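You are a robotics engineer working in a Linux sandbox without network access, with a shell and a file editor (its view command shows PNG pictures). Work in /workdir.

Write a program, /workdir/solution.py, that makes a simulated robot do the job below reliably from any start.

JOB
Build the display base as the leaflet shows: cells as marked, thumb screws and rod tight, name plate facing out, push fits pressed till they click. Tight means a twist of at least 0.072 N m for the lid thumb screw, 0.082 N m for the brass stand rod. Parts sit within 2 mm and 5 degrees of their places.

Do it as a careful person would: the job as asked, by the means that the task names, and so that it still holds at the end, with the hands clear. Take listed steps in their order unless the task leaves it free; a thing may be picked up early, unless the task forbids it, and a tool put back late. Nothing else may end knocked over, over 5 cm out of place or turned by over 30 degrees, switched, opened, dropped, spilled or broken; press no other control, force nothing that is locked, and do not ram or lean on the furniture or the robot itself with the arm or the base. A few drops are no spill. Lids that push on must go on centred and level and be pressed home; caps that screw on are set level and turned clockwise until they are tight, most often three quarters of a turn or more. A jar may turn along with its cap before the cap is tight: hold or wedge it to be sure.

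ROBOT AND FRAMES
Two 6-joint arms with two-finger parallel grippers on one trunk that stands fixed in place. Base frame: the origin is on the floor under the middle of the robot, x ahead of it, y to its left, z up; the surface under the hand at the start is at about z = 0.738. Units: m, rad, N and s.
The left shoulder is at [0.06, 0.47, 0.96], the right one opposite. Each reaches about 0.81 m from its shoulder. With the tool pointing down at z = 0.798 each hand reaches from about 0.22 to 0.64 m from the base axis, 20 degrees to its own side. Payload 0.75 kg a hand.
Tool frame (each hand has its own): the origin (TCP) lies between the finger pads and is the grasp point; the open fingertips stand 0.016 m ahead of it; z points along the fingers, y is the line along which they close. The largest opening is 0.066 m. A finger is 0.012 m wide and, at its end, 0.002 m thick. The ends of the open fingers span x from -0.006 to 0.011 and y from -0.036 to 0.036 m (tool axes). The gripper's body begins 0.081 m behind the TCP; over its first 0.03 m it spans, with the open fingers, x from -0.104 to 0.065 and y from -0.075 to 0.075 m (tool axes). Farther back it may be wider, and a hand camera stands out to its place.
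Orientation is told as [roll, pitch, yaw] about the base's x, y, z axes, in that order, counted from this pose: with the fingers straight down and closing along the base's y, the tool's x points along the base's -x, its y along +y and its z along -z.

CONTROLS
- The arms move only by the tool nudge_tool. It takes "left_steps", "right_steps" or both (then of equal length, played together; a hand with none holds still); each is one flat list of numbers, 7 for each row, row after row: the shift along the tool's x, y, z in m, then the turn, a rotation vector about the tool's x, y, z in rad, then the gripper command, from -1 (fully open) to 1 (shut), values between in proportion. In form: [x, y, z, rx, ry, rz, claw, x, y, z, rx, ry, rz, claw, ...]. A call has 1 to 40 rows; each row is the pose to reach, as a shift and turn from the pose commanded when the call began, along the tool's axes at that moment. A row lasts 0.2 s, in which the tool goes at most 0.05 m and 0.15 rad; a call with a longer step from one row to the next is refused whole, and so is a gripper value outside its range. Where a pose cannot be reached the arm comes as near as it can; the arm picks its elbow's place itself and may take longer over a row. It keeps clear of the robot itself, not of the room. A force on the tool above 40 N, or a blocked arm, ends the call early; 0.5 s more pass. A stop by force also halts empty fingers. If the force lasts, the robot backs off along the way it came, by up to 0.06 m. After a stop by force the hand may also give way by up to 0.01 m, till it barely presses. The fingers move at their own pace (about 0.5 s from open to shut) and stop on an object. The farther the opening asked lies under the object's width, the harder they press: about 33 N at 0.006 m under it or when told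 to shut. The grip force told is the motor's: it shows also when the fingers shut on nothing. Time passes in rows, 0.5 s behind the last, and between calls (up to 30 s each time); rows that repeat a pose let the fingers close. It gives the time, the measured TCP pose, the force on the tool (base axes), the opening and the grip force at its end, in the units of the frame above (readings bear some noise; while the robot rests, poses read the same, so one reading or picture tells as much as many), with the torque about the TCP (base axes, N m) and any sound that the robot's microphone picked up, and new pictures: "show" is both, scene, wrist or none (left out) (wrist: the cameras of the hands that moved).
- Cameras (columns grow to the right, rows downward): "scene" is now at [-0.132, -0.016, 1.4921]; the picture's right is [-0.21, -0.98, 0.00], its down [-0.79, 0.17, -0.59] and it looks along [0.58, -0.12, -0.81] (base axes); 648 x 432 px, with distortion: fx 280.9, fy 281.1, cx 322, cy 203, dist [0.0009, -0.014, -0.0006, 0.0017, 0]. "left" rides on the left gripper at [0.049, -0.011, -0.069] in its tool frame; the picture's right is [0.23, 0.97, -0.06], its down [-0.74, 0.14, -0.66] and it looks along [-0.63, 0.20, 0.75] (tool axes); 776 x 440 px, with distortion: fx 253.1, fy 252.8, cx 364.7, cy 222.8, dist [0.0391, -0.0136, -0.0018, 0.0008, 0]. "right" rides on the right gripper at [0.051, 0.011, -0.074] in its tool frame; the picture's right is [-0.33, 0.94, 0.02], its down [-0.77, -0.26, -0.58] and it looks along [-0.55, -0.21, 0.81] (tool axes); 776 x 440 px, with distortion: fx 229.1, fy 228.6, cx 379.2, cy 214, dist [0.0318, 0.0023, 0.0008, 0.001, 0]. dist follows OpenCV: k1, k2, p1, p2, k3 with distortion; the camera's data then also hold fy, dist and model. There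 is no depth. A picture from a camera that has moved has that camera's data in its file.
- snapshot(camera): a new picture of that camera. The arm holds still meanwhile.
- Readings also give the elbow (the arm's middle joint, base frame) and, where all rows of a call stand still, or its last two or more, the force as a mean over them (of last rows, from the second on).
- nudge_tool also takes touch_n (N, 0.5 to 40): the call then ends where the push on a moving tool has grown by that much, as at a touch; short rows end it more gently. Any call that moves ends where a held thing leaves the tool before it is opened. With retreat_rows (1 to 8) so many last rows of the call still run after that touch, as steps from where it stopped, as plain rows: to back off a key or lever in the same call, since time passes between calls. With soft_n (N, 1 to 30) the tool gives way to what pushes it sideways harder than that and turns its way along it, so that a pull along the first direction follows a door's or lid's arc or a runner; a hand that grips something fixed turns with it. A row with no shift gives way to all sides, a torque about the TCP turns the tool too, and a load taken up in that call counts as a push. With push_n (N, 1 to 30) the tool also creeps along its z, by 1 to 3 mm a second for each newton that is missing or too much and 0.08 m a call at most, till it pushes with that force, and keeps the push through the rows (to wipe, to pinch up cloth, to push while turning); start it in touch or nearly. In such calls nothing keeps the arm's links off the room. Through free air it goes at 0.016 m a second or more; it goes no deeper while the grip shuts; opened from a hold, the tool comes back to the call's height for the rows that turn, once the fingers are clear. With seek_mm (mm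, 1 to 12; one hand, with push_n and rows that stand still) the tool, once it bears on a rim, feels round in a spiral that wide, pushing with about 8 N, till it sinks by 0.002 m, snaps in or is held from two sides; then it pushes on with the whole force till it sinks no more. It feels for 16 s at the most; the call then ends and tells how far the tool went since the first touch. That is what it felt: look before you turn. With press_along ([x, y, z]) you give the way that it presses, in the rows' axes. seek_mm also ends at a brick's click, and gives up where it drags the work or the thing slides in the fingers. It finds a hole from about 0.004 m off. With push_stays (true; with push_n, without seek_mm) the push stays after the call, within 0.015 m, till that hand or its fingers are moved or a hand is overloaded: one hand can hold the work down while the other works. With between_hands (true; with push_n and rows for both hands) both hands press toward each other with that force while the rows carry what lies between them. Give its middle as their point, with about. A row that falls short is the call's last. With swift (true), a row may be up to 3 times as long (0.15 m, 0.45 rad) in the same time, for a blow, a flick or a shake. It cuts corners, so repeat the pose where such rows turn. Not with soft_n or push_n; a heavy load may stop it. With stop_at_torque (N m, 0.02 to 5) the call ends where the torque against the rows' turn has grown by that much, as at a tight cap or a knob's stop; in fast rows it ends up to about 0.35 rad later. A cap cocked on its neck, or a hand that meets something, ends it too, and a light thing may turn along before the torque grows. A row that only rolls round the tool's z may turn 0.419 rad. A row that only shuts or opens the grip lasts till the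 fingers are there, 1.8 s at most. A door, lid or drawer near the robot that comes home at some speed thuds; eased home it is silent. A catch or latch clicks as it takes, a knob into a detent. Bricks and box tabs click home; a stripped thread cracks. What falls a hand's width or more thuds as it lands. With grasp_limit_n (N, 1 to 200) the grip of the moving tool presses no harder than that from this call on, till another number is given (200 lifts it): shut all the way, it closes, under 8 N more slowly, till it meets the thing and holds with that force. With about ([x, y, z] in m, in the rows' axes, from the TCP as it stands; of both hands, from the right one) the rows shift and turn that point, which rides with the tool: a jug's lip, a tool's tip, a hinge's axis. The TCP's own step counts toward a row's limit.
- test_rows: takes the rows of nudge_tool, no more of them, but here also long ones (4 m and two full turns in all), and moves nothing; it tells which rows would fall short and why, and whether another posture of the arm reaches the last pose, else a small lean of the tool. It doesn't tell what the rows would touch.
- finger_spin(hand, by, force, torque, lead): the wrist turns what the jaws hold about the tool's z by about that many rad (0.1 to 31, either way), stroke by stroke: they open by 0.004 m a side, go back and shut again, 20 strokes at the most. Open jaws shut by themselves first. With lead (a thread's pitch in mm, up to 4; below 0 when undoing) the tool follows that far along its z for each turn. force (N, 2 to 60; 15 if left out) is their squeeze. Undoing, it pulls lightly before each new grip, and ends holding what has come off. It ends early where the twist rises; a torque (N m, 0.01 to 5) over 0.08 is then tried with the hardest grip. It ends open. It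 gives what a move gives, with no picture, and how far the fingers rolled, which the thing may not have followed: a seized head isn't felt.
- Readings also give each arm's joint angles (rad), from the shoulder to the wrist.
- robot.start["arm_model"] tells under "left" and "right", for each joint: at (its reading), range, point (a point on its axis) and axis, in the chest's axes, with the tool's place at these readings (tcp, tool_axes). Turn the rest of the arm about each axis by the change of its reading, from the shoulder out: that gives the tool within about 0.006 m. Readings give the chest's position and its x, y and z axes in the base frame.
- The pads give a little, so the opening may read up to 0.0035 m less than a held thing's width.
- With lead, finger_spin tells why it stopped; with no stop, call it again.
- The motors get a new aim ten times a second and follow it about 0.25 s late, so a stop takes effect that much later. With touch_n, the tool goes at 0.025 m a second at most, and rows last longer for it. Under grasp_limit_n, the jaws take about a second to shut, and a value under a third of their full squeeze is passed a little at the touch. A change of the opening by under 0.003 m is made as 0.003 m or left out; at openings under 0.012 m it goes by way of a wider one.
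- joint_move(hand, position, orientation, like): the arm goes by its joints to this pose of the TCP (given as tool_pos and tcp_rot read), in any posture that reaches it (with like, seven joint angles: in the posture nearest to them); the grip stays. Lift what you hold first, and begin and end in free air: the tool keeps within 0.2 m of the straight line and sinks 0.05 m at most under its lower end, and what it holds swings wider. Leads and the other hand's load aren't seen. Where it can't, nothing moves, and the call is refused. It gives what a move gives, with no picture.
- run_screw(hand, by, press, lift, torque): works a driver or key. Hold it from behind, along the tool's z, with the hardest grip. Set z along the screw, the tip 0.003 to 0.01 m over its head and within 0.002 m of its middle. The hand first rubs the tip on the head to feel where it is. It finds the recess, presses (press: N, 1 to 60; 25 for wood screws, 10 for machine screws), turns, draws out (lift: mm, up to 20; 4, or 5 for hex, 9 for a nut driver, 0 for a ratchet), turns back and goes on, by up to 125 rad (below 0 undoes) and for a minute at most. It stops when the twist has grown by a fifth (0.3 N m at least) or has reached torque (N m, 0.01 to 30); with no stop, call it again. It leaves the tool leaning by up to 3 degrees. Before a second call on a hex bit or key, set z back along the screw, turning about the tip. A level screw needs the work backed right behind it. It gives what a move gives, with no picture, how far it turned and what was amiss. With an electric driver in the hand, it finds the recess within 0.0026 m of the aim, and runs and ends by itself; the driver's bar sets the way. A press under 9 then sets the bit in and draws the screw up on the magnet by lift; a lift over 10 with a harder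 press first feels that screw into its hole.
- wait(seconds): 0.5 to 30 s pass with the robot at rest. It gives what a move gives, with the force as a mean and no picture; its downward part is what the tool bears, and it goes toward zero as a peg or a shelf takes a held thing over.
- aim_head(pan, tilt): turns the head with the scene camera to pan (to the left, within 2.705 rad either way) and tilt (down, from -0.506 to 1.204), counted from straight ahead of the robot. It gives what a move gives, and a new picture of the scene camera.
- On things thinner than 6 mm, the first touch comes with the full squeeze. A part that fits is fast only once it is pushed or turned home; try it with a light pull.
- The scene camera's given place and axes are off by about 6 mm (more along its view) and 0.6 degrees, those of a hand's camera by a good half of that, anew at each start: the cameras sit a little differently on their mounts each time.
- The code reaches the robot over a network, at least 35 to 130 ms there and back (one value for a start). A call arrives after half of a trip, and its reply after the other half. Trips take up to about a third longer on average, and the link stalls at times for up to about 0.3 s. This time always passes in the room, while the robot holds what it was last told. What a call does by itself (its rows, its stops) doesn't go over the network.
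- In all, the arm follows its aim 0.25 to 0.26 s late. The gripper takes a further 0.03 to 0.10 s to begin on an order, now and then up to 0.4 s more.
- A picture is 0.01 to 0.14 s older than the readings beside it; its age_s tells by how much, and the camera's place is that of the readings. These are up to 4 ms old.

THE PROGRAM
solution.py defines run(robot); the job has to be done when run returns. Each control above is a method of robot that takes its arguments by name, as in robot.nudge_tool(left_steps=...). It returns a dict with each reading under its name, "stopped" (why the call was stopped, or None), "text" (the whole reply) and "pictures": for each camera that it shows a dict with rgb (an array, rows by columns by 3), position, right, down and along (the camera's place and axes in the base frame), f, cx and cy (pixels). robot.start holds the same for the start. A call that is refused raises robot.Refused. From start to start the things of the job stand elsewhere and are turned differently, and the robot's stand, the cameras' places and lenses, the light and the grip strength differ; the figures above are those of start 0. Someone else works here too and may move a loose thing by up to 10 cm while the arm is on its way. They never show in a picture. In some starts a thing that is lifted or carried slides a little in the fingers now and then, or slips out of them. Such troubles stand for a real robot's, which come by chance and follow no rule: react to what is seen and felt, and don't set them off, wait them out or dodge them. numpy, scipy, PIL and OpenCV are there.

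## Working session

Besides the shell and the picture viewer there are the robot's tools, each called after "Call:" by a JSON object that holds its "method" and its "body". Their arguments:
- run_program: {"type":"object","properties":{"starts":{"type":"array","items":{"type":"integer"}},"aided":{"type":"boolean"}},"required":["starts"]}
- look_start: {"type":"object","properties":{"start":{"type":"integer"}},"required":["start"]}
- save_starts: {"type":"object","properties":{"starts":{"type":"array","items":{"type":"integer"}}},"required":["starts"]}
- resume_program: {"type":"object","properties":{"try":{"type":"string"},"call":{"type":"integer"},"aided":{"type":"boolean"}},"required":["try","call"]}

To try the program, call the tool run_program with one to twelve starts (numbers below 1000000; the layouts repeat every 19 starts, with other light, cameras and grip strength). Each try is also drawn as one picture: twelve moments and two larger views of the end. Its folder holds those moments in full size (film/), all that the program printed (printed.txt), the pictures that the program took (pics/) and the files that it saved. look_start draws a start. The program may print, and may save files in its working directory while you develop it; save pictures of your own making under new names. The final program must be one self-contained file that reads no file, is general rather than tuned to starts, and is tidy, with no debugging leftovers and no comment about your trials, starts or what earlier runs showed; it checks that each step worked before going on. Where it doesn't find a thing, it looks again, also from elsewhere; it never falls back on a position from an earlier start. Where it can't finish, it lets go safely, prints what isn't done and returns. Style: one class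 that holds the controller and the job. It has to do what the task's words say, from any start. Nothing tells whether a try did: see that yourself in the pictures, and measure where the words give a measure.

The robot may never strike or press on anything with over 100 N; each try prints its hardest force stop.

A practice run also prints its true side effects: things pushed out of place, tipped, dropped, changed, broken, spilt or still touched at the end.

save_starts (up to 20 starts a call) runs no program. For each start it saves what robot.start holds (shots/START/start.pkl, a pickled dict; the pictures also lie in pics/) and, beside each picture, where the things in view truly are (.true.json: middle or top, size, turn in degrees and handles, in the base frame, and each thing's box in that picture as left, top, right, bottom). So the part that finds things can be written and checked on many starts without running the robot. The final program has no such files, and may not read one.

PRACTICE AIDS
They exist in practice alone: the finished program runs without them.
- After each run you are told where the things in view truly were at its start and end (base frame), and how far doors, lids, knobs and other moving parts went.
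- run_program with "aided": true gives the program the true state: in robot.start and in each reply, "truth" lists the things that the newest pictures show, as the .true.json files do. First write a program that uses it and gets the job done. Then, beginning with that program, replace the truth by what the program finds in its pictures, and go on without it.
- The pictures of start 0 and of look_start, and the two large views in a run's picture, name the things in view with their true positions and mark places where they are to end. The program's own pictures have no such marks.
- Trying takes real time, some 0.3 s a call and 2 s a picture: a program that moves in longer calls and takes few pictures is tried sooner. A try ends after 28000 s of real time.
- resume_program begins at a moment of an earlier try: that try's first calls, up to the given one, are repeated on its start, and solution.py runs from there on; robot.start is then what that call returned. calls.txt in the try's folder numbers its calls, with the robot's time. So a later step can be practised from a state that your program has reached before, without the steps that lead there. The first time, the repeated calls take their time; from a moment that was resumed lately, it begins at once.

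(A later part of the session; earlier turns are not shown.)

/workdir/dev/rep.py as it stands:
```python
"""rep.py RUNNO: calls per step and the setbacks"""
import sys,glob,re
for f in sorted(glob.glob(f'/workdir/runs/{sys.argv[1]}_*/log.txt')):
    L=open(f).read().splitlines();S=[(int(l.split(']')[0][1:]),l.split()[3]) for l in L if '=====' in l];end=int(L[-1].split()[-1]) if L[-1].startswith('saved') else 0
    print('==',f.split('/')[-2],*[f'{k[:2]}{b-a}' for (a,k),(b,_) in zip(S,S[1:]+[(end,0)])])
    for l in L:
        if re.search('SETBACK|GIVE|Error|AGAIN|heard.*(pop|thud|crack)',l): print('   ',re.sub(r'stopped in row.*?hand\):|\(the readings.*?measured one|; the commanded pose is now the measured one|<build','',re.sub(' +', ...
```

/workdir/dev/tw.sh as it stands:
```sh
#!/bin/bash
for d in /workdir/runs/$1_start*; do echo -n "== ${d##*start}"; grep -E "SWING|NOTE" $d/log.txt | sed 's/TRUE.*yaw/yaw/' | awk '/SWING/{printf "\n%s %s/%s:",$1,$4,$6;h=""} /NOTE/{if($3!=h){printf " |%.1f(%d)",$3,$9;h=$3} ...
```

```bash
cd /workdir && export OMP_NUM_THREADS=1 OPENBLAS_NUM_THREADS=1 && cat tmp/mc.py | head -80; timeout 550 python tmp/mc.py 2 3 2>&1 | tail -40
```

```text
"""mc.py seeds : planner on made-up layouts"""
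import sys;sys.path.insert(0,'/workdir/dev')
from off import *
def desc(b,p,plan): return f"{plan.arm.hand[0]}{plan.cost:.1f}"+','.join(f"{round(math.asin(b.grasp_pose(plan.grasp,S,0)[2,0])/DEG):+d}" for S in (plan.start,plan.end))
def made(seed):
    R=np.random.default_rng(seed);st=seed%19
    b,V,P=gt(st);b.parts=P;b.squeeze=0.;b.steps=copy.deepcopy(STEPS)
    for a in b.arms.values(): a.fix=np.eye(4)
    for p in P: p.step=None;p.fast=False
    b.kit=pose(rz(R.uniform(-97,-82)*DEG),(R.uniform(.40,.54),R.uniform(-.2,-.0),b.kit[2,3]))
    for p in P:
        if p.kind=='rod': continue
        for _ in range(30):
            c=centre(p);M=pose(rz(R.uniform(0,6.28)),c+np.r_[R.normal(size=2)*.03,0])@pose(p=-c)@p.pose;c=apply(M,p.model.middle)
            if abs(c[0])<.4*b.scale and -.165*b.scale<c[1]<.125*b.scale:
                M=shifted(M,-apply(M,p.model.frame)[:,2].min()*UP)
                if gap_between([(p.model,shifted(M,7*MM*UP))],b.scenery(p),6*MM)>5*MM and gap_between([(p.model,M)],b.scenery(p,b.mat),6*MM)>5*MM: p.pose=M;break
    return b
if __name__=='__main__':
  for seed in map(int,sys.argv[1:]):
    b=made(seed);t=time.time();out=[]
    for step in b.steps:
        s='';b.squeeze=0.
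        for k in range(7):
            c=[(pl.cost,i,pl,p) for i,p in enumerate(b.loose(step.kind)) if (pl:=b.route(p,b.goal(step)))]
            if not c:
                p=(b.loose(step.kind)+[None])[0]
                if p and b.squeeze<4*MM: b.squeeze+=1.5*MM;s+='~';continue
                s+='NONE' if p else 'absent';break
            _,_,pl,p=min(c);s+=desc(b,p,pl);b.squeeze=0.
            if pl.final: break
            s+='>';p.pose=pl.end;p.relays+=1
        b.squeeze=0.
        if p:
            p.pose=b.goal(step);p.step=step
            if p.kind in THREADS:
                try: a,arc=b.swing(p);s+=f'/{a.hand[0]}{len(arc)*5}'
                except Setback: s+='/NOSWING'
        out.append(step.kind[:2]+':'+s)
    print(seed,'%.2f %.2f'%tuple(b.kit[:2,3]),*out,'%.0fs'%(time.time()-t),flush=True)
2 0.44 -0.04 ce:l0.1+0,+0 ce:r0.4-7,-8 ce:l0.5+15,+15 bo:l1.3+41,+30 fl:l1.5-23,-22>r0.2+0,+0 li:r0.0+0,+0 sc:r1.9+41,-45/r340 sc:r2.0+12,-5>l1.2+40,-30/l185 la:r0.4+15,+15 la:r0.0+1,+0 ca:l0.9-30,-30 pl:r0.1+0,+0 ro:l0.4-22,-22/r340 mo:r0.2+9,+7 17s
3 0.43 -0.04 ce:l0.1-1,+0 ce:l0.3-8,-8 ce:l0.7+22,+22 bo:l1.1+35,+30 fl:l1.3+30,+30 li:r0.0+0,+0 sc:r2.0+7,-12>l1.2+40,-30/r340 sc:r2.1+0,+20>l1.1+40,-30/l335 la:l0.2-14,-15 la:r0.1+8,+7 ca:r0.0+0,+0 pl:r0.3+0,+0 ro:l0.3-15,-15/r340 mo:l0.4-22,-22 21s
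```

Call:
{"method": "run_program", "body": {"starts": [117,118,119,120,121,122,125,129], "aided": true}}

```text
start 117: the program ran to its end; ended at 1634 s after 766 calls; force stops 0; side effects: none; picture: runs/047_start117/film.png
truly, at the start (base frame, m): base lid middle [0.468, -0.391, 0.75], turned -86.0 degrees; name plate middle [0.318, -0.405, 0.753], turned 84.0 degrees; battery cell middle [0.413, 0.017, 0.751], turned 5.0 degrees; battery cell middle [0.49, 0.01, 0.748], turned 171.0 degrees; battery cell middle [0.534, 0.201, 0.748], turned 132.0 degrees; dimmer board middle [0.415, 0.239, 0.753], turned -59.0 degrees; flasher module middle [0.312, 0.132, 0.747], turned 158.0 degrees; lid thumb screw middle [0.326, -0.295, 0.749], turned 100.0 degrees; lid thumb screw middle [0.295, -0.374, 0.749], turned 154.0 degrees; dimmer cap middle [0.378, -0.385, 0.749], turned 122.0 degrees; uplight lamp middle [0.34, 0.059, 0.752], turned 159.0 degrees; uplight lamp middle [0.343, -0.513, 0.752], turned -32.0 degrees; brass stand rod middle [0.484, 0.157, 0.807], turned -89.0 degrees; hull mount middle [0.587, 0.15, 0.746], turned -95.0 degrees; display base box middle [0.44, -0.172, 0.758], turned -89.0 degrees; display base board middle [0.421, -0.172, 0.75], turned -89.0 degrees
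truly, at the end (base frame, m): base lid middle [0.436, -0.177, 0.778], turned -92.0 degrees; name plate middle [0.399, -0.141, 0.786], turned -92.0 degrees; lid thumb screw middle [0.438, -0.099, 0.774], turned 99.0 degrees; lid thumb screw middle [0.434, -0.255, 0.774], turned -4.0 degrees; dimmer cap middle [0.42, -0.22, 0.783], turned 137.0 degrees; uplight lamp middle [0.465, -0.227, 0.784], turned 134.0 degrees; uplight lamp middle [0.468, -0.128, 0.784], turned 32.0 degrees; brass stand rod middle [0.436, -0.177, 0.826], turned -71.0 degrees; hull mount middle [0.436, -0.177, 0.895], turned -153.0 degrees; yellow duster middle [0.384, -0.752, 0.752], its own corners [[0.462, -0.686, 0.734], [0.48, -0.797, 0.734], [0.368, -0.71, 0.773], [0.327, -0.642, 0.735]], 23% lying open
calls 766 real 2258 wall 2002 cpu 184 failed [] undone [] setbacks 3

start 118: the program ran to its end; ended at 1502 s after 724 calls; force stops 0; side effects: none; picture: runs/047_start118/film.png
truly, at the start (base frame, m): base lid middle [0.475, -0.379, 0.751], turned -85.0 degrees; name plate middle [0.285, -0.415, 0.754], turned 68.0 degrees; battery cell middle [0.314, 0.043, 0.749], turned -21.0 degrees; battery cell middle [0.568, 0.227, 0.74], turned 160.0 degrees; battery cell middle [0.389, 0.207, 0.749], turned -47.0 degrees; dimmer board middle [0.391, 0.009, 0.76], turned -102.0 degrees; flasher module middle [0.448, -0.011, 0.747], turned 174.0 degrees; lid thumb screw middle [0.37, -0.489, 0.75], turned 96.0 degrees; lid thumb screw middle [0.264, -0.465, 0.75], turned 93.0 degrees; dimmer cap middle [0.331, 0.141, 0.749], turned -113.0 degrees; uplight lamp middle [0.348, -0.522, 0.752], turned 116.0 degrees; uplight lamp middle [0.277, -0.356, 0.752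], turned -154.0 degrees; brass stand rod middle [0.497, 0.151, 0.808], turned -93.0 degrees; hull mount middle [0.582, -0.13, 0.747], turned -149.0 degrees; display base box middle [0.432, -0.176, 0.758], turned -93.0 degrees; display base board middle [0.413, -0.175, 0.751], turned -93.0 degrees
truly, at the end (base frame, m): base lid middle [0.431, -0.178, 0.778], turned -92.0 degrees; name plate middle [0.394, -0.141, 0.786], turned -92.0 degrees; lid thumb screw middle [0.429, -0.256, 0.775], turned 15.0 degrees; lid thumb screw middle [0.434, -0.1, 0.775], turned 174.0 degrees; dimmer cap middle [0.414, -0.221, 0.784], turned 61.0 degrees; uplight lamp middle [0.463, -0.129, 0.785], turned 166.0 degrees; uplight lamp middle [0.46, -0.229, 0.785], turned -142.0 degrees; brass stand rod middle [0.431, -0.178, 0.827], turned 110.0 degrees; hull mount middle [0.431, -0.178, 0.896], turned -148.0 degrees; yellow duster middle [0.338, -0.751, 0.752], its own corners [[0.42, -0.691, 0.734], [0.43, -0.802, 0.734], [0.324, -0.709, 0.774], [0.288, -0.638, 0.735]], 23% lying open
calls 724 real 2069 wall 1821 cpu 171 failed [] undone [] setbacks 2

start 119: the program ran to its end; ended at 1737 s after 772 calls; force stops 0; side effects: none; picture: runs/047_start119/film.png
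truly, at the start (base frame, m): base lid middle [0.534, -0.235, 0.76], turned -78.0 degrees; name plate middle [0.363, -0.309, 0.763], turned 85.0 degrees; battery cell middle [0.312, 0.19, 0.758], turned 122.0 degrees; battery cell middle [0.494, 0.224, 0.758], turned 55.0 degrees; battery cell middle [0.322, 0.369, 0.75], turned -121.0 degrees; dimmer board middle [0.416, 0.254, 0.772], turned 134.0 degrees; flasher module middle [0.452, 0.222, 0.757], turned 75.0 degrees; lid thumb screw middle [0.43, -0.313, 0.759], turned 83.0 degrees; lid thumb screw middle [0.355, -0.25, 0.759], turned 13.0 degrees; dimmer cap middle [0.423, -0.351, 0.759], turned 180.0 degrees; uplight lamp middle [0.356, -0.187, 0.762], turned -179.0 degrees; uplight lamp middle [0.458, 0.123, 0.762], turned -22.0 degrees; brass stand rod middle [0.493, 0.289, 0.818], turned -85.0 degrees; hull mount middle [0.545, 0.315, 0.765], turned 72.0 degrees; display base box middle [0.473, -0.045, 0.768], turned -85.0 degrees; display base board middle [0.454, -0.046, 0.76], turned -85.0 degrees
truly, at the end (base frame, m): base lid middle [0.467, -0.048, 0.788], turned -86.0 degrees; name plate middle [0.426, -0.016, 0.796], turned -86.0 degrees; lid thumb screw middle [0.461, 0.031, 0.784], turned 145.0 degrees; lid thumb screw middle [0.473, -0.126, 0.784], turned 61.0 degrees; dimmer cap middle [0.455, -0.093, 0.793], turned -155.0 degrees; uplight lamp middle [0.501, -0.095, 0.795], turned -5.0 degrees; uplight lamp middle [0.494, 0.004, 0.794], turned -163.0 degrees; brass stand rod middle [0.467, -0.048, 0.837], turned -142.0 degrees; hull mount middle [0.467, -0.048, 0.906], turned 78.0 degrees; yellow duster middle [0.46, -0.628, 0.762], its own corners [[0.533, -0.556, 0.744], [0.558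, -0.666, 0.744], [0.441, -0.587, 0.783], [0.395, -0.522, 0.745]], 23% lying open
calls 772 real 2531 wall 2314 cpu 150 failed [] undone [] setbacks 0

start 120: the program ran to its end; ended at 1580 s after 733 calls; force stops 0; side effects: none; picture: runs/047_start120/film.png
truly, at the start (base frame, m): base lid middle [0.487, -0.394, 0.752], turned -75.0 degrees; name plate middle [0.334, -0.414, 0.755], turned 97.0 degrees; battery cell middle [0.437, 0.219, 0.742], turned -173.0 degrees; battery cell middle [0.447, 0.093, 0.75], turned 113.0 degrees; battery cell middle [0.303, 0.002, 0.75], turned -138.0 degrees; dimmer board middle [0.353, 0.184, 0.759], turned -46.0 degrees; flasher module middle [0.506, 0.1, 0.748], turned 118.0 degrees; lid thumb screw middle [0.358, -0.486, 0.751], turned -134.0 degrees; lid thumb screw middle [0.302, -0.437, 0.751], turned 168.0 degrees; dimmer cap middle [0.351, -0.349, 0.751], turned 59.0 degrees; uplight lamp middle [0.348, 0.082, 0.753], turned 71.0 degrees; uplight lamp middle [0.384, -0.38, 0.753], turned 150.0 degrees; brass stand rod middle [0.5, 0.132, 0.808], turned -90.0 degrees; hull mount middle [0.56, -0.134, 0.756], turned 22.0 degrees; display base box middle [0.456, -0.187, 0.759], turned -90.0 degrees; display base board middle [0.437, -0.188, 0.752], turned -90.0 degrees
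truly, at the end (base frame, m): base lid middle [0.454, -0.191, 0.779], turned -91.0 degrees; name plate middle [0.417, -0.156, 0.786], turned -91.0 degrees; battery cell middle [0.48, -0.153, 0.761], turned -91.0 degrees; battery cell middle [0.454, -0.152, 0.761], turned -92.0 degrees; dimmer board middle [0.453, -0.229, 0.772], turned -91.0 degrees; flasher module middle [0.469, -0.226, 0.765], turned 89.0 degrees; lid thumb screw middle [0.455, -0.115, 0.775], turned -95.0 degrees; lid thumb screw middle [0.452, -0.267, 0.775], turned 171.0 degrees; dimmer cap middle [0.438, -0.233, 0.784], turned 176.0 degrees; uplight lamp middle [0.482, -0.239, 0.785], turned -41.0 degrees; uplight lamp middle [0.484, -0.143, 0.785], turned 177.0 degrees; brass stand rod middle [0.453, -0.191, 0.826], turned 38.0 degrees; hull mount middle [0.453, -0.191, 0.892], turned 25.0 degrees; yellow duster middle [0.397, -0.767, 0.754], its own corners [[0.475, -0.702, 0.736], [0.492, -0.813, 0.736], [0.381, -0.726, 0.775], [0.34, -0.657, 0.737]], 23% lying open
calls 733 real 2440 wall 2179 cpu 188 failed [] undone [] setbacks 0

start 121: the program ran to its end; ended at 1764 s after 812 calls; force stops 0; side effects: none; picture: runs/047_start121/film.png
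truly, at the start (base frame, m): base lid middle [0.537, -0.292, 0.749], turned -79.0 degrees; name plate middle [0.357, -0.325, 0.752], turned 89.0 degrees; battery cell middle [0.349, 0.171, 0.747], turned 68.0 degrees; battery cell middle [0.449, 0.16, 0.747], turned -153.0 degrees; battery cell middle [0.488, 0.272, 0.747], turned -175.0 degrees; dimmer board middle [0.408, 0.318, 0.756], turned 16.0 degrees; flasher module middle [0.42, 0.086, 0.745], turned -58.0 degrees; lid thumb screw middle [0.34, -0.236, 0.748], turned 113.0 degrees; lid thumb screw middle [0.419, -0.257, 0.748], turned 0.0 degrees; dimmer cap middle [0.586, 0.342, 0.739], turned -8.0 degrees; uplight lamp middle [0.393, -0.146, 0.75], turned -127.0 degrees; uplight lamp middle [0.462, -0.373, 0.75], turned -66.0 degrees; brass stand rod middle [0.534, 0.272, 0.808], turned 70.0 degrees; hull mount middle [0.586, 0.054, 0.754], turned 21.0 degrees; display base box middle [0.492, -0.067, 0.757], turned -89.0 degrees; display base board middle [0.472, -0.068, 0.749], turned -89.0 degrees
truly, at the end (base frame, m): base lid middle [0.486, -0.065, 0.778], turned -89.0 degrees; name plate middle [0.446, -0.03, 0.785], turned -89.0 degrees; lid thumb screw middle [0.488, -0.146, 0.774], turned 20.0 degrees; dimmer cap middle [0.472, -0.111, 0.783], turned 59.0 degrees; uplight lamp middle [0.516, -0.013, 0.784], turned -167.0 degrees; uplight lamp middle [0.519, -0.115, 0.784], turned 10.0 degrees; brass stand rod middle [0.486, -0.065, 0.827], turned -60.0 degrees; hull mount middle [0.486, -0.065, 0.898], turned 23.0 degrees; yellow duster middle [0.44, -0.648, 0.75], its own corners [[0.518, -0.582, 0.732], [0.536, -0.692, 0.732], [0.424, -0.607, 0.771], [0.382, -0.539, 0.733]], 23%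 lying open
calls 812 real 2516 wall 2285 cpu 162 failed [] undone [] setbacks 0

start 122: the program ran to its end; ended at 1550 s after 754 calls; force stops 0; side effects: none; picture: runs/047_start122/film.png
truly, at the start (base frame, m): base lid middle [0.482, -0.447, 0.761], turned -105.0 degrees; name plate middle [0.321, -0.398, 0.764], turned 102.0 degrees; battery cell middle [0.287, 0.091, 0.759], turned -126.0 degrees; battery cell middle [0.344, 0.042, 0.759], turned -141.0 degrees; battery cell middle [0.474, 0.072, 0.759], turned 76.0 degrees; dimmer board middle [0.38, 0.151, 0.772], turned -166.0 degrees; flasher module middle [0.55, 0.228, 0.749], turned -34.0 degrees; lid thumb screw middle [0.411, 0.0, 0.76], turned 0.0 degrees; lid thumb screw middle [0.353, -0.367, 0.76], turned -167.0 degrees; dimmer cap middle [0.478, 0.207, 0.754], turned -178.0 degrees; uplight lamp middle [0.37, -0.395, 0.763], turned 38.0 degrees; uplight lamp middle [0.368, -0.488, 0.763], turned 150.0 degrees; brass stand rod middle [0.482, 0.144, 0.817], turned -89.0 degrees; hull mount middle [0.589, -0.045, 0.757], turned -77.0 degrees; display base box middle [0.441, -0.178, 0.769], turned -89.0 degrees; display base board middle [0.423, -0.179, 0.761], turned -89.0 degrees
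truly, at the end (base frame, m): base lid middle [0.438, -0.18, 0.788], turned -88.0 degrees; name plate middle [0.4, -0.147, 0.796], turned -88.0 degrees; lid thumb screw middle [0.441, -0.257, 0.785], turned 23.0 degrees; lid thumb screw middle [0.436, -0.104, 0.785], turned 107.0 degrees; dimmer cap middle [0.425, -0.224, 0.793], turned 2.0 degrees; uplight lamp middle [0.466, -0.131, 0.795], turned 54.0 degrees; uplight lamp middle [0.469, -0.228, 0.794], turned -179.0 degrees; brass stand rod middle [0.439, -0.18, 0.836], turned -148.0 degrees; hull mount middle [0.439, -0.18, 0.903], turned -86.0 degrees; yellow duster middle [0.39, -0.759, 0.763], its own corners [[0.467, -0.693, 0.745], [0.485, -0.803, 0.745], [0.373, -0.718, 0.785], [0.332, -0.649, 0.746]], 23% lying open
calls 754 real 2089 wall 1846 cpu 170 failed [] undone [] setbacks 0

start 125: the program ran to its end; ended at 1910 s after 904 calls; force stops 0; side effects: none; picture: runs/047_start125/film.png
truly, at the start (base frame, m): base lid middle [0.455, -0.342, 0.761], turned 86.0 degrees; name plate middle [0.306, -0.305, 0.764], turned 84.0 degrees; battery cell middle [0.439, 0.262, 0.759], turned -145.0 degrees; battery cell middle [0.364, 0.133, 0.759], turned -10.0 degrees; battery cell middle [0.459, 0.158, 0.759], turned 97.0 degrees; dimmer board middle [0.428, 0.057, 0.769], turned -119.0 degrees; lid thumb screw middle [0.356, -0.316, 0.76], turned -109.0 degrees; lid thumb screw middle [0.288, -0.252, 0.76], turned 57.0 degrees; dimmer cap middle [0.297, -0.369, 0.759], turned 102.0 degrees; uplight lamp middle [0.358, -0.387, 0.762], turned -151.0 degrees; uplight lamp middle [0.337, 0.262, 0.762], turned -145.0 degrees; brass stand rod middle [0.518, 0.225, 0.817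], turned 27.0 degrees; hull mount middle [0.594, 0.012, 0.757], turned 18.0 degrees; display base box middle [0.44, -0.089, 0.768], turned -96.0 degrees; display base board middle [0.421, -0.087, 0.761], turned -96.0 degrees
truly, at the end (base frame, m): base lid middle [0.427, -0.101, 0.788], turned -93.0 degrees; name plate middle [0.392, -0.065, 0.795], turned -93.0 degrees; lid thumb screw middle [0.424, -0.178, 0.784], turned 142.0 degrees; lid thumb screw middle [0.431, -0.025, 0.784], turned -168.0 degrees; dimmer cap middle [0.41, -0.144, 0.793], turned 119.0 degrees; uplight lamp middle [0.46, -0.055, 0.794], turned -119.0 degrees; uplight lamp middle [0.454, -0.151, 0.794], turned 27.0 degrees; brass stand rod middle [0.428, -0.102, 0.835], turned 66.0 degrees; hull mount middle [0.428, -0.102, 0.902], turned -5.0 degrees; yellow duster middle [0.321, -0.66, 0.763], its own corners [[0.405, -0.603, 0.745], [0.41, -0.715, 0.745], [0.309, -0.617, 0.784], [0.276, -0.544, 0.745]], 23% lying open
calls 904 real 2631 wall 2433 cpu 153 failed [] undone [] setbacks 2

start 129: the program ran to its end; ended at 2020 s after 865 calls; force stops 0; side effects: none; picture: runs/047_start129/film.png
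truly, at the start (base frame, m): base lid middle [0.565, -0.319, 0.76], turned -128.0 degrees; name plate middle [0.382, -0.236, 0.763], turned 88.0 degrees; battery cell middle [0.527, 0.202, 0.758], turned 176.0 degrees; battery cell middle [0.417, 0.286, 0.758], turned -59.0 degrees; battery cell middle [0.514, 0.383, 0.75], turned 3.0 degrees; dimmer board middle [0.619, 0.373, 0.762], turned 95.0 degrees; flasher module middle [0.413, 0.345, 0.756], turned 8.0 degrees; lid thumb screw middle [0.426, -0.244, 0.759], turned 65.0 degrees; lid thumb screw middle [0.538, -0.133, 0.759], turned 60.0 degrees; dimmer cap middle [0.422, -0.292, 0.759], turned 46.0 degrees; uplight lamp middle [0.405, 0.229, 0.761], turned 137.0 degrees; uplight lamp middle [0.363, -0.294, 0.761], turned -49.0 degrees; brass stand rod middle [0.595, 0.295, 0.816], turned -95.0 degrees; hull mount middle [0.627, 0.056, 0.764], turned -91.0 degrees; display base board middle [0.504, -0.019, 0.76], turned -95.0 degrees; display base box middle [0.522, -0.02, 0.767], turned -95.0 degrees
truly, at the end (base frame, m): base lid middle [0.513, -0.023, 0.787], turned -94.0 degrees; name plate middle [0.479, 0.014, 0.794], turned -95.0 degrees; lid thumb screw middle [0.507, -0.099, 0.783], turned 156.0 degrees; lid thumb screw middle [0.519, 0.053, 0.783], turned 22.0 degrees; dimmer cap middle [0.494, -0.064, 0.792], turned 65.0 degrees; uplight lamp middle [0.546, 0.023, 0.793], turned 75.0 degrees; uplight lamp middle [0.539, -0.073, 0.793], turned -102.0 degrees; brass stand rod middle [0.513, -0.023, 0.834], turned 107.0 degrees; hull mount middle [0.513, -0.023, 0.901], turned -100.0 degrees; yellow duster middle [0.413, -0.593, 0.762], its own corners [[0.497, -0.535, 0.744], [0.504,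 -0.647, 0.744], [0.401, -0.55, 0.783], [0.367, -0.478, 0.745]], 23% lying open
calls 865 real 3034 wall 2790 cpu 182 failed [] undone [] setbacks 1
```

```bash
cd /workdir && export OMP_NUM_THREADS=1 OPENBLAS_NUM_THREADS=1 && python dev/rep.py 047 2>&1 | tail -60; grep -H SETBACK runs/047_*/log.txt | cut -c1-200; bash dev/tw.sh 047 | cut -c1-330
```

```text
== 047_start117 ce40 ce25 ce39 bo40 fl24 li31 sc27 sc179 la21 la37 ca27 pl35 pl12 pl11 pl36 ro103 mo44
    [532] the plate is not where it was recognise<read_plate<fetch<place
    [563] no camera gets to see the plate's face read_plate<fetch<place
    [574] the plate is not where it was recognise<read_plate<fetch<place
== 047_start118 ce24 ce39 ce55 bo26 fl24 li33 sc27 sc139 la23 la36 ca24 pl48 pl42 ro118 mo28
    [417] AGAIN False [0. 0. 0.]
    [523] the plate does not sit in its place place
    [604] the left arm fell short halted<follow<slide<settle<drag_in<thread_in<insert<place
== 047_start119 ce23 ce26 ce38 bo40 fl42 li35 sc26 sc196 la22 la24 ca42 pl35 ro137 mo45
    [271] AGAIN False [0. 0. 0.]
== 047_start120 ce23 ce43 ce42 bo22 fl46 li49 sc42 sc146 la25 la57 ca22 pl35 ro105 mo39
== 047_start121 ce23 ce21 ce59 bo44 fl24 li37 sc27 sc208 la24 la24 ca42 pl45 ro163 mo29
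== 047_start122 ce37 ce35 ce25 bo42 fl44 li37 sc26 sc163 la39 la21 ca66 pl35 ro108 mo42
== 047_start125 ce24 ce43 ce58 bo24 fl44 li38 sc25 sc202 la40 la28 la26 ca28 pl53 ro60 ro126 mo44
    [552] the left arm can't reach that far slide<settle<insert<place
    [705] the left arm can't reach that far bear<rub<wiggle<thread_in<insert<place
== 047_start129 ce35 ce18 ce26 ce57 bo42 fl42 li47 sc27 sc197 la25 la37 ca23 pl37 ro181 mo28
    [107] the left arm can't reach that far slide<settle<insert<place
runs/047_start117/log.txt:[532] SETBACK the plate is not where it was recognise<read_plate<fetch<place<build
runs/047_start117/log.txt:[563] SETBACK no camera gets to see the plate's face read_plate<fetch<place<build
runs/047_start117/log.txt:[574] SETBACK the plate is not where it was recognise<read_plate<fetch<place<build
runs/047_start118/log.txt:[523] SETBACK the plate does not sit in its place place<build
runs/047_start118/log.txt:[604] SETBACK the left arm fell short halted<follow<slide<settle<drag_in<thread_in<insert<place<build
runs/047_start125/log.txt:[552] SETBACK the left arm can't reach that far slide<settle<insert<place<build
runs/047_start125/log.txt:[705] SETBACK the left arm can't reach that far bear<rub<wiggle<thread_in<insert<place<build
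runs/047_start129/log.txt:[107] SETBACK the left arm can't reach that far slide<settle<insert<place<build
== 117
[321] 335/0: |4.2(83) 3 2 6 |3.8(116) 2 6 2 |3.0(150) 4 5 9 |2.5(-176) 2 -1 11 |1.4(-141) 2 8 8 |0.8(-1) 11 |0.8(-3) 14 |0.5(-4) 17
[384] 335/0: |4.2(-175) 0 1 3 |4.0(-141) 6 5 7 |3.5(-107) 1 3 3 |2.9(-73) 4 3 3 |2.3(-39) 6 3 15 |1.6(100) 18 |1.7(98) 20
[649] 340/0: |5.9(-175) 7 3 1 |5.7(-146) 5 7 5 |5.6(-117) 10 |5.5(160) 2 1 5 |5.2(-172) 3 5 5 |4.9(-141) 7 2 2 |4.6(-114) 0 5 5 |2.7(-69) 12 |2.4(-71) 16 |2.3(-71) 13
== 118
[309] 340/0: |4.5(-157) 4 0 2 |3.5(-127) 2 1 7 |2.8(-99) 3 4 4 |1.9(-70) 8 3 9 |1.4(16) 17 |1.7(14) 23
[354] 340/0: |4.1(3) 3 7 1 |3.8(32) 3 6 4 |3.2(62) 4 6 4 |2.4(92) 5 8 5 |1.9(176) 15 |1.8(176) 13 |1.8(174) 16
[612] 335/0: |5.7(-107) 11 |5.8(175) 4 4 4 |5.8(-152) 6 4 4 |5.4(-118) 9 |5.1(164) 9 |4.7(85) 2 4 1 |4.3(119) 7 4 8 |4.0(153) 5 2 2 |3.4(-174) 3 4 8 |2.7(-140) 5 13 |2.1(110) 13 |1.6(110) 18
== 119
[317] 335/0: |4.7(75) 5 3 4 |4.2(109) 5 2 4 |2.7(142) 5 3 5 |1.9(175) 0 5 3 |1.4(-150) 3 16 |0.9(63) 10 |1.4(61) 14 |1.1(60) 13
[375] 150/-12: |4.5(105) 4 |4.3(-37) 4 |3.9(-178) 1 |3.7(40) 4 |3.5(-103) 0 |3.0(117) 8 |2.8(-25) 1 |2.4(-169) -2 |2.1(49) -3 |1.7(-93) 0 |1.5(161) 12 |1.4(157) 11 |1.4(153) 14 |1.3(149) 13 18
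[620] 160/-12: |6.5(53) 3 |6.9(-100) 2 |6.3(109) 7 |5.9(-41) 4 |5.7(167) 3 |5.3(15) 5 |4.8(-136) 1 |4.4(72) 2 |3.9(-80) 5 |3.6(128) 0 |2.9(-22) 2 |2.5(-173) 6 |2.2(33) 4 |1.8(-119) 7 |1.2(92) 1 |1.0(-60) 4 |0.6(-139) 14 |0.4(-140) 17 |0.4(-141) 12 |0.4(-142) 14
== 120
[348] 340/0: |4.2(62) 5 5 1 |3.3(90) 7 8 4 |2.8(120) 2 1 8 |2.0(148) 4 4 7 |1.3(-180) 14 |1.1(172) 17 |1.1(170) 13
[400] 340/0: |4.4(156) 2 2 6 |4.2(-175) 0 5 3 |3.6(-146) 1 2 3 |2.8(-117) 2 7 6 |2.1(-85) 17 |2.1(-93) 10 |2.1(-95) 13
[616] 335/0: |6.0(-119) 0 3 1 |5.8(-85) 4 2 2 |5.4(-52) 5 3 3 |4.8(-17) 5 3 8 |4.3(15) 0 5 4 |3.8(50) 6 6 3 |2.8(82) 5 12 |2.4(39) 8 |2.0(39) 9 |1.6(38) 12 |1.4(38) 9
== 121
[322] 335/0: |5.0(-153) 8 9 |4.6(-24) 3 8 5 |4.0(11) 4 4 4 |3.2(44) 0 6 2 |2.6(78) 4 6 4 |1.8(111) 7 9 |1.6(22) 14 |1.6(21) 15 |1.6(20) 6 18
[384] 130/-30: |4.3(131) -1 |4.1(9) 0 |3.9(-114) 1 |3.6(125) -2 |3.3(0) 0 |3.1(-120) 5 |2.8(118) 0 |2.7(-4) 6 |2.4(-126) -2 |2.0(111) 0 |1.8(-10) 2 |1.4(-135) -1 |1.1(104) 0 |0.8(-2) 13 |0.6(-14) 11 |0.6(-17) 12 |0.6(-20) 11 |0.6(-22) 15
[651] 180/-12: |5.6(-85) 6 7 |5.4(104) 5 7 |5.3(-67) 5 5 |5.3(123) 0 7 |4.9(-48) 2 6 |4.5(140) 5 7 |3.8(-31) 4 7 |3.5(157) 7 9 |3.1(-15) 3 6 |2.7(176) 4 4 |2.1(3) 2 7 |1.6(-167) 3 5 |1.3(20) 5 13 |0.8(-59) 9 |0.4(-60) 12 |0.3(-60) 11 |0.1(-60) 8
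== 122
[325] 340/0: |3.9(79) 1 6 -2 |3.5(106) -1 5 9 |2.7(134) 1 0 7 |1.8(163) 3 9 |1.3(-74) 3 0 11 |0.6(25) 9 |0.3(24) 9 |0.2(23) 15 |0.0(21) 16
[386] 340/0: |3.9(163) 3 5 2 |4.0(-170) 7 3 6 |3.6(-144) 0 2 3 |2.9(-113) 7 1 0 |2.3(-84) 2 13 |2.1(111) 5 7 10 |1.9(106) 15
[634] 335/0: |6.7(92) 1 4 1 |6.2(126) 3 4 1 |5.7(161) 4 1 2 |5.1(-166) 1 6 0 |3.7(-131) 0 5 3 |3.1(-98) -2 3 -1 |2.6(-63) 3 4 -1 |2.0(-30) 1 14 |1.4(-147) 11 |0.9(-148) 12 |0.5(-148) 16
== 125
[343] 335/0: |4.4(-98) 9 |4.1(-177) 4 1 9 |3.7(-142) 5 7 5 |2.9(-108) 3 7 3 |2.3(-75) 1 1 0 |1.7(-41) -1 6 11 |1.2(139) 14 |1.0(138) 14 |0.8(137) 12
[410] 165/-12: |4.3(-105) 2 |3.7(97) 0 |3.4(-61) 5 |3.2(142) -1 |2.7(-16) 1 |2.5(-173) -2 |2.2(29) 2 |2.0(-129) -4 |1.5(74) 1 |1.3(-83) 0 |0.9(-157) 4 |0.6(-159) 9 |0.6(-162) 11 |0.6(-165) 10 |0.6(-168) 18
[762] 335/0: |5.0(-58) 7 3 2 |4.8(-26) 4 2 0 |4.5(8) -1 1 2 |4.0(41) 2 -3 4 |3.4(75) 3 5 2 |2.7(109) 1 1 3 |1.9(143) 1 10 |1.3(69) 7 12 |0.9(68) 4 8 |0.7(68) 6 14 |0.5(67) 4 12 |0.3(67) 11 |0.2(66) 12
== 129
[379] 175/-12: |4.4(77) 4 |4.0(-92) 4 |3.9(102) 3 |3.4(-67) 4 |3.1(125) 6 |2.9(-43) 4 |2.5(150) 5 |1.9(-16) 3 |1.6(176) 14 |1.5(166) 11 |1.2(162) 12 |1.3(155) 16
[452] 130/-30: |3.7(-19) -1 |3.4(-141) -2 |3.1(97) 3 |2.9(-25) 2 |2.6(-148) 1 |2.5(91) 6 |2.3(-31) 3 |1.9(-154) 4 |1.7(85) -1 |1.6(-37) 4 |1.2(-160) 2 |0.9(78) 5 |0.6(34) 16 |0.8(25) 17 |0.5(23) 12
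[689] 115/-36: |5.2(98) -7 |5.2(-8) -3 |4.9(-112) -2 |4.8(141) -2 |4.4(31) -1 |4.1(-75) 2 |3.9(178) -7 |3.7(71) -1 |3.3(-37) -3 |2.9(-143) 3 |2.6(109) -7 |2.3(2) -4 |2.0(-107) -1 |1.7(144) -3 |1.5(35) 1 |1.2(-72) -5 |0.9(-178) -4 |0.7(112) 2 |0.5(111) 1 |0.4(111) -3 |0.4(110) 1 |0.4(110) 2 |0.4(109) 4 3 |0.4(108) 1 |0.4(108) 3 2
```

```bash
cd /workdir && cat src/a_geom.py src/b_solid.py
```

```text
"""Builds the display base with two soft arms, guided by their hand cameras.

Every thing has a small solid model. Fitting its edges to a picture tells where the
hand truly is, where a loose part lies and how a held part sits in the fingers.
"""
import copy
import itertools
import math
import re
from types import SimpleNamespace as Record

import cv2
import numpy as np
from scipy import ndimage
from scipy.linalg import block_diag
from scipy.spatial import ConvexHull
from scipy.spatial.transform import Rotation

MM = 0.001
DEG = math.pi / 180
UP = np.array([0.0, 0.0, 1.0])


# ---------------------------------------------------------------- poses

def rx(a):
    c, s = math.cos(a), math.sin(a)
    return np.array([[1, 0, 0], [0, c, -s], [0, s, c]])


def ry(a):
    c, s = math.cos(a), math.sin(a)
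    return np.array([[c, 0, s], [0, 1, 0], [-s, 0, c]])


def rz(a):
    c, s = math.cos(a), math.sin(a)
    return np.array([[c, -s, 0], [s, c, 0], [0, 0, 1]])


def turn(vector):
    return cv2.Rodrigues(np.array(vector, float))[0]


def turn_vector(R):
    return Rotation.from_matrix(R[:3, :3]).as_rotvec()


def norm(v):
    return np.linalg.norm(v, axis=-1)


def unit(v):
    return v / (norm(v)[..., None] + 1e-12)


def turn_onto(a, b):
    """The shortest turn that takes the unit vector a onto b."""
    axis = np.cross(a, b)
    return turn(unit(axis) * math.atan2(norm(axis), a @ b))


def wrap(angle):
    return (angle + math.pi) % (2 * math.pi) - math.pi


def pose(R=None, p=(0, 0, 0)):
    T = np.eye(4)
    T[:3, 3] = p
    if R is not None:
        T[:3, :3] = R[:3, :3]
    return T


def inv(T):
    return pose(T[:3, :3].T, -T[:3, :3].T @ T[:3, 3])


def apply(T, points):
    return np.asarray(points) @ T[:3, :3].T + T[:3, 3]


def shifted(T, shift):
    return pose(T, T[:3, 3] + shift)


def stepped(T, step):
    """T shifted, and turned about its own origin, both in the outer frame's axes."""
    return pose(turn(step[3:6]) @ T[:3, :3], T[:3, 3] + step[:3])


def step_between(A, B):
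    return np.r_[B[:3, 3] - A[:3, 3], turn_vector(B[:3, :3] @ A[:3, :3].T)]


# ---------------------------------------------------------------- arms

HANDS = ("left", "right")
POINTING_DOWN = np.diag([-1.0, 1.0, -1.0])
SHOULDER = {"left": np.array([0.06, 0.47, 0.96]), "right": np.array([0.06, -0.47, 0.96])}
UPPER_ARM = np.array([0.05955, 0.0, 0.3])
FOREARM = 0.3
WRIST_TO_TCP = 0.1998
JOINT_LOW = np.array([-3.0, -1.7, 0.42, -2.6, 0.2, -3.03])
JOINT_HIGH = np.array([3.0, 1.2, 2.9, 2.6, 2.15, 3.03])


def arm_frames(hand, q):
    """The tool's pose and the arm's Jacobian at the joint angles q."""
    waist = rz(q[0])
    upper = waist @ ry(q[1])
    fore = upper @ ry(q[2])
    rolled = fore @ rz(q[3])
    R = rolled @ ry(q[4]) @ rz(q[5])
    elbow = SHOULDER[hand] + upper @ UPPER_ARM
    wrist = elbow + FOREARM * fore[:, 2]
    tcp = wrist + WRIST_TO_TCP * R[:, 2]
    axes = np.array([UP, waist[:, 1], waist[:, 1], fore[:, 2], rolled[:, 1], R[:, 2]])
    points = np.array([SHOULDER[hand], SHOULDER[hand], elbow, wrist, wrist, wrist])
    return pose(R, tcp), np.c_[np.cross(axes, tcp - points), axes].T


def forward(hand, q):
    return arm_frames(hand, q)[0]


def joints_for(hand, T):
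    """The joint angles (elbow up) for a pose of the tool; beyond its length the arm is stretched out."""
    x, y, z = T[:3, 3] - WRIST_TO_TCP * T[:3, 2] - SHOULDER[hand]
    upper, kink = math.hypot(*UPPER_ARM), math.atan2(UPPER_ARM[0], UPPER_ARM[2])
    cosine = (x * x + y * y + z * z - upper ** 2 - FOREARM ** 2) / (2 * upper * FOREARM)
    bend, waist = math.acos(min(1.0, max(-1.0, cosine))), math.atan2(y, x)
    lean = math.atan2(math.hypot(x, y), z) - math.atan2(FOREARM * math.sin(bend), upper + FOREARM * cosine)
    W = (rz(waist) @ ry(lean + bend)).T @ T[:3, :3]
    return np.array([waist, lean - kink, bend + kink, math.atan2(W[1, 2], W[0, 2]),
                     math.acos(min(1.0, W[2, 2])), math.atan2(W[2, 1], -W[2, 0])])


def weight_torques(q):
    """About what the arm's own weight asks of each joint (N m)."""
    fore = q[1] + q[2]
    along, across = math.cos(q[4]), math.sin(q[4])
    hand = 0.47 * (math.sin(fore) * along + math.cos(fore) * math.cos(q[3]) * across)
    elbow = 3.73 * math.sin(fore) + hand
    return np.array([0, 6.14 * math.sin(q[1]) + 1.05 * math.cos(q[1]) + elbow, elbow,
                     -0.47 * math.sin(fore) * math.sin(q[3]) * across,
                     0.47 * (math.sin(fore) * math.cos(q[3]) * along + math.cos(fore) * across), 0])


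def read_pose(reply, hand):
    roll, pitch, yaw = reply[hand + "_tcp_rot"]
    return pose(rz(yaw) @ ry(pitch) @ rx(roll) @ POINTING_DOWN, reply[hand + "_tool_pos"])


# ---------------------------------------------------------------- solid models

# Rough colours beside the mat's, and by how much (in log) their brightness and their hue vary.
COLOURS = {
    "unknown": (120, 110, 95, 0.8, 0.3), "steel": (126, 120, 106, 0.5, 0.1), "chrome": (155, 135, 100, 0.2, 0.05),
    "mat": (215, 185, 135, 0.2, 0.035), "pine": (185, 150, 108, 0.33, 0.06), "beech": (180, 128, 82, 0.33, 0.06),
    "walnut": (108, 80, 60, 0.18, 0.05), "table": (94, 108, 88, 0.25, 0.05), "black": (40, 36, 31, 0.33, 0.08),
    "finger": (30, 29, 27, 0.3, 0.08), "holder": (62, 58, 54, 0.3, 0.1), "brass": (155, 108, 35, 0.45, 0.16),
    "copper": (172, 95, 36, 0.33, 0.16), "blue": (54, 68, 112, 0.23, 0.09), "green": (46, 97, 56, 0.16, 0.13),
    "red": (160, 50, 42, 0.3, 0.16), "white": (237, 233, 202, 0.13, 0.05), "grey": (222, 215, 194, 0.22, 0.055),
}
STUFF = {name: number for number, name in enumerate(COLOURS)}
TINTS = np.log(np.array(list(COLOURS.values()))[:, :3] + 12)
VARIETY = np.array(list(COLOURS.values()))[:, [3, 4, 4]] * (1, 0.85, 1.2)
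CUBE_FACES = ((0, 1, 3, 2), (4, 5, 7, 6), (0, 1, 5, 4), (2, 3, 7, 6), (0, 2, 6, 4), (1, 3, 7, 5))
CUBE_EDGES = [(a, a | bit) for a in range(8) for bit in (1, 2, 4) if not a & bit]


def block(stuff, xs, ys, zs, sharp=True):
    """A cuboid between the given bounds (mm). Only sharp shapes lend their edges to a fit."""
    return Record(stuff=stuff, sharp=sharp, drum=None,
                  corners=np.array(list(itertools.product(sorted(xs), sorted(ys), sorted(zs))), float))


def drum(stuff, x, y, radius, zs, sharp=True):
    """An upright cylinder (mm)."""
    shape = block(stuff, span(x, 2 * radius), span(y, 2 * radius), zs, sharp)
    shape.drum = (x, y, radius, *zs)
    return shape


def span(middle, size):
    return middle - size / 2, middle + size / 2


def paint(z, layer=1):
    """The bounds of a mark on a face at the height z."""
    return z, z + 0.02 * layer


def wire_frame(shape):
    """Points along the edges of a shape (mm), a few mm apart."""
    if shape.drum:
        x, y, radius, low, high = shape.drum
        angle = np.linspace(0, 2 * math.pi, int(2 * radius) + 3, endpoint=False)
        return np.concatenate([np.c_[x + radius * np.cos(angle), y + radius * np.sin(angle), np.full(len(angle), z)]
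                               for z in np.linspace(low, high, int((high - low) / 5) + 2)])
    return np.concatenate([np.linspace(a, b, int(norm(a - b) / 3) + 2 if norm(a - b) < 250 else 2)
                           for a, b in shape.corners[np.array(CUBE_EDGES)]])


def solid(shapes, scale):
    """Turns shapes into arrays (m) for casting rays, drawing edges and measuring gaps."""
    shapes = sorted(shapes, key=lambda shape: shape.drum is not None)
    corners = np.array([shape.corners for shape in shapes]) * scale * MM
    middles = corners.mean(1)
    blocks = sum(shape.drum is None for shape in shapes)
    quads = corners[:blocks][:, np.array(CUBE_FACES)]
    normals = unit(np.cross(quads[:, :, 2] - quads[:, :, 0], quads[:, :, 3] - quads[:, :, 1]) * 1e6)
    normals *= np.sign(((quads.mean(2) - middles[:blocks, None]) * normals).sum(-1))[..., None]
    sharp = np.array([shape.sharp for shape in shapes])
    owners = np.flatnonzero(sharp[:blocks])
    lines = corners[owners][:, np.array(CUBE_EDGES)].reshape(-1, 2, 3)
    owners = np.repeat(owners, len(CUBE_EDGES))
    flat = np.ptp(corners[:, :, 2], axis=1) < 0.2 * MM
    drawn = ~flat[owners] | (lines[:, :, 2].min(1) > middles[owners, 2])
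    frame = np.concatenate([wire_frame(shape) for shape, mark in zip(shapes, flat) if not mark]) * scale * MM
    low, high = corners.min((0, 1)), corners.max((0, 1))
    return Record(stuff=np.array([STUFF[shape.stuff] for shape in shapes]), sharp=sharp, flat=flat, blocks=blocks,
                  unit=scale * MM, frame=frame, low=low, high=high, middle=(low + high) / 2,
                  corners=corners, middles=middles, radii=norm(corners - middles[:, None]).max(1),
                  normals=normals, offsets=(quads.mean(2) * normals).sum(-1), lines=lines[drawn], owners=owners[drawn],
                  drums=np.array([shape.drum for shape in shapes[blocks:]]).reshape(-1, 5) * scale * MM)


def distances(model, points):
    """About how far points (in the model's frame) lie outside of it."""
    depth = (points @ model.normals.reshape(-1, 3).T).reshape(len(points), model.blocks, 6) - model.offsets
    x, y, radius, low, high = model.drums.T
    round_ones = np.maximum(np.hypot(points[:, :1] - x, points[:, 1:2] - y) - radius,
                            np.maximum(low - points[:, 2:], points[:, 2:] - high))
    return np.c_[depth.max(2), round_ones].min(1)


def gap_between(movers, things, limit):
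    """The least distance, up to limit, between two lists of (model, pose) pairs."""
    gap = limit
    for (mover, A), (model, B) in itertools.product(movers, things):
        T = inv(B) @ A
        tips = apply(T, mover.frame if len(mover.drums) else mover.corners.reshape(-1, 3))
        if (tips.min(0) > model.high + gap).any() or (tips.max(0) < model.low - gap).any():
            continue
        for body, points in ((model, tips), (mover, apply(inv(T), model.frame))):
            points = points[((points > body.low - gap) & (points < body.high + gap)).all(1)]
            gap = distances(body, points).min(initial=gap)
    return gap


def cast_one(model, origin, rays):
    """Where rays from one point enter the shapes of a model: ray, distance, shape and face of each hit."""
    to_middle = model.middles - origin
    along = rays @ to_middle.T
    ray, shape = np.nonzero(((to_middle ** 2).sum(1) - along ** 2 < model.radii ** 2) & (along > -model.radii))
    enter, leave, face = np.zeros(len(ray)), np.zeros(len(ray)), np.zeros(len(ray), int)
    boxy = shape < model.blocks
    if boxy.any():
        slope = np.einsum("nfk,nk->nf", model.normals[shape[boxy]], rays[ray[boxy]]) + 1e-15
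        reach = (model.offsets - model.normals @ origin)[shape[boxy]] / slope
        entering = np.where(slope < 0, reach, -np.inf)
        enter[boxy], face[boxy] = entering.max(1), entering.argmax(1)
        leave[boxy] = np.where(slope > 0, reach, np.inf).min(1)
    if not boxy.all():
        drums, d = model.drums[shape[~boxy] - model.blocks], rays[ray[~boxy]] + 1e-15
        off = origin[:2] - drums[:, :2]
        a, b = (d[:, :2] ** 2).sum(1), (d[:, :2] * off).sum(1)
        square = b * b - a * ((off ** 2).sum(1) - drums[:, 2] ** 2)
        root = np.sign(square) * np.sqrt(abs(square))
        ends = (drums[:, 3:] - origin[2]) / d[:, 2:]
        enter[~boxy] = np.maximum((-b - root) / a, ends.min(1))
        leave[~boxy] = np.minimum((-b + root) / a, ends.max(1))
        face[~boxy] = np.where((-b - root) / a > ends.min(1), 6, 4 + ends.argmin(1))
    hit = (enter < leave) & (enter > 0)
    return ray[hit], enter[hit], shape[hit], face[hit]


def cast(things, origin, rays):
    """The nearest hit of each ray among (model, pose) pairs: distance, stuff, face, thing and shape."""
    depth = np.full(len(rays), 9.0)
    (stuff, face), (thing, piece) = np.zeros((2, len(rays)), int), np.full((2, len(rays)), -1)
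    for number, (model, T) in enumerate(things):
        ray, far, shape, side = cast_one(model, apply(inv(T), origin), rays @ T[:3, :3])
        order = np.argsort(-far)
        order = order[far[order] < depth[ray[order]]]
        ray, shape = ray[order], shape[order]
        depth[ray], stuff[ray], face[ray], thing[ray], piece[ray] = far[order], model.stuff[shape], side[order], number, shape
    return depth, stuff, face, thing, piece


def outline(model, eye, pitch):
    """Points on a model's edges as seen from eye, about pitch (rad) apart, with their tangents and shapes."""
    lines, owners = [model.lines], [model.owners]
    points, tangents, shapes = [], [], []
    for shape, (x, y, radius, low, high) in enumerate(model.drums, model.blocks):
        if not model.sharp[shape]:
            continue
        count = int(np.clip(2 * math.pi * radius / (pitch * norm(model.middles[shape] - eye)), 6, 80))
        angle = np.arange(count) * 2 * math.pi / count
        out = np.c_[np.cos(angle), np.sin(angle), np.zeros(count)]
        for z in (high,) if model.flat[shape] else (low, high):
            points.append(radius * out + (x, y, z))
            tangents.append(out[:, [1, 0, 2]] * (-1, 1, 0))
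            shapes.append(np.full(count, shape))
        away = math.hypot(eye[0] - x, eye[1] - y)
        if away > radius and not model.flat[shape]:
            for side in (-1, 1):
                a = math.atan2(eye[1] - y, eye[0] - x) + side * math.acos(radius / away)
                lines.append([[(x + radius * math.cos(a), y + radius * math.sin(a), z) for z in (low, high)]])
                owners.append([shape])
    lines, owners = np.concatenate(lines), np.concatenate(owners)
    ways = lines[:, 1] - lines[:, 0]
    seen = norm(unit(lines[:, 1] - eye) - unit(lines[:, 0] - eye))
    counts = np.minimum(np.round(seen / pitch), 60).astype(int)
    line = np.repeat(np.arange(len(lines)), counts)
    part = (np.arange(len(line)) - (np.cumsum(counts) - counts)[line] + 0.5) / counts[line]
    points.append(lines[line, 0] + part[:, None] * ways[line])
    return np.concatenate(points), np.concatenate(tangents + [unit(ways)[line]]), np.concatenate(shapes + [owners[line]])
```

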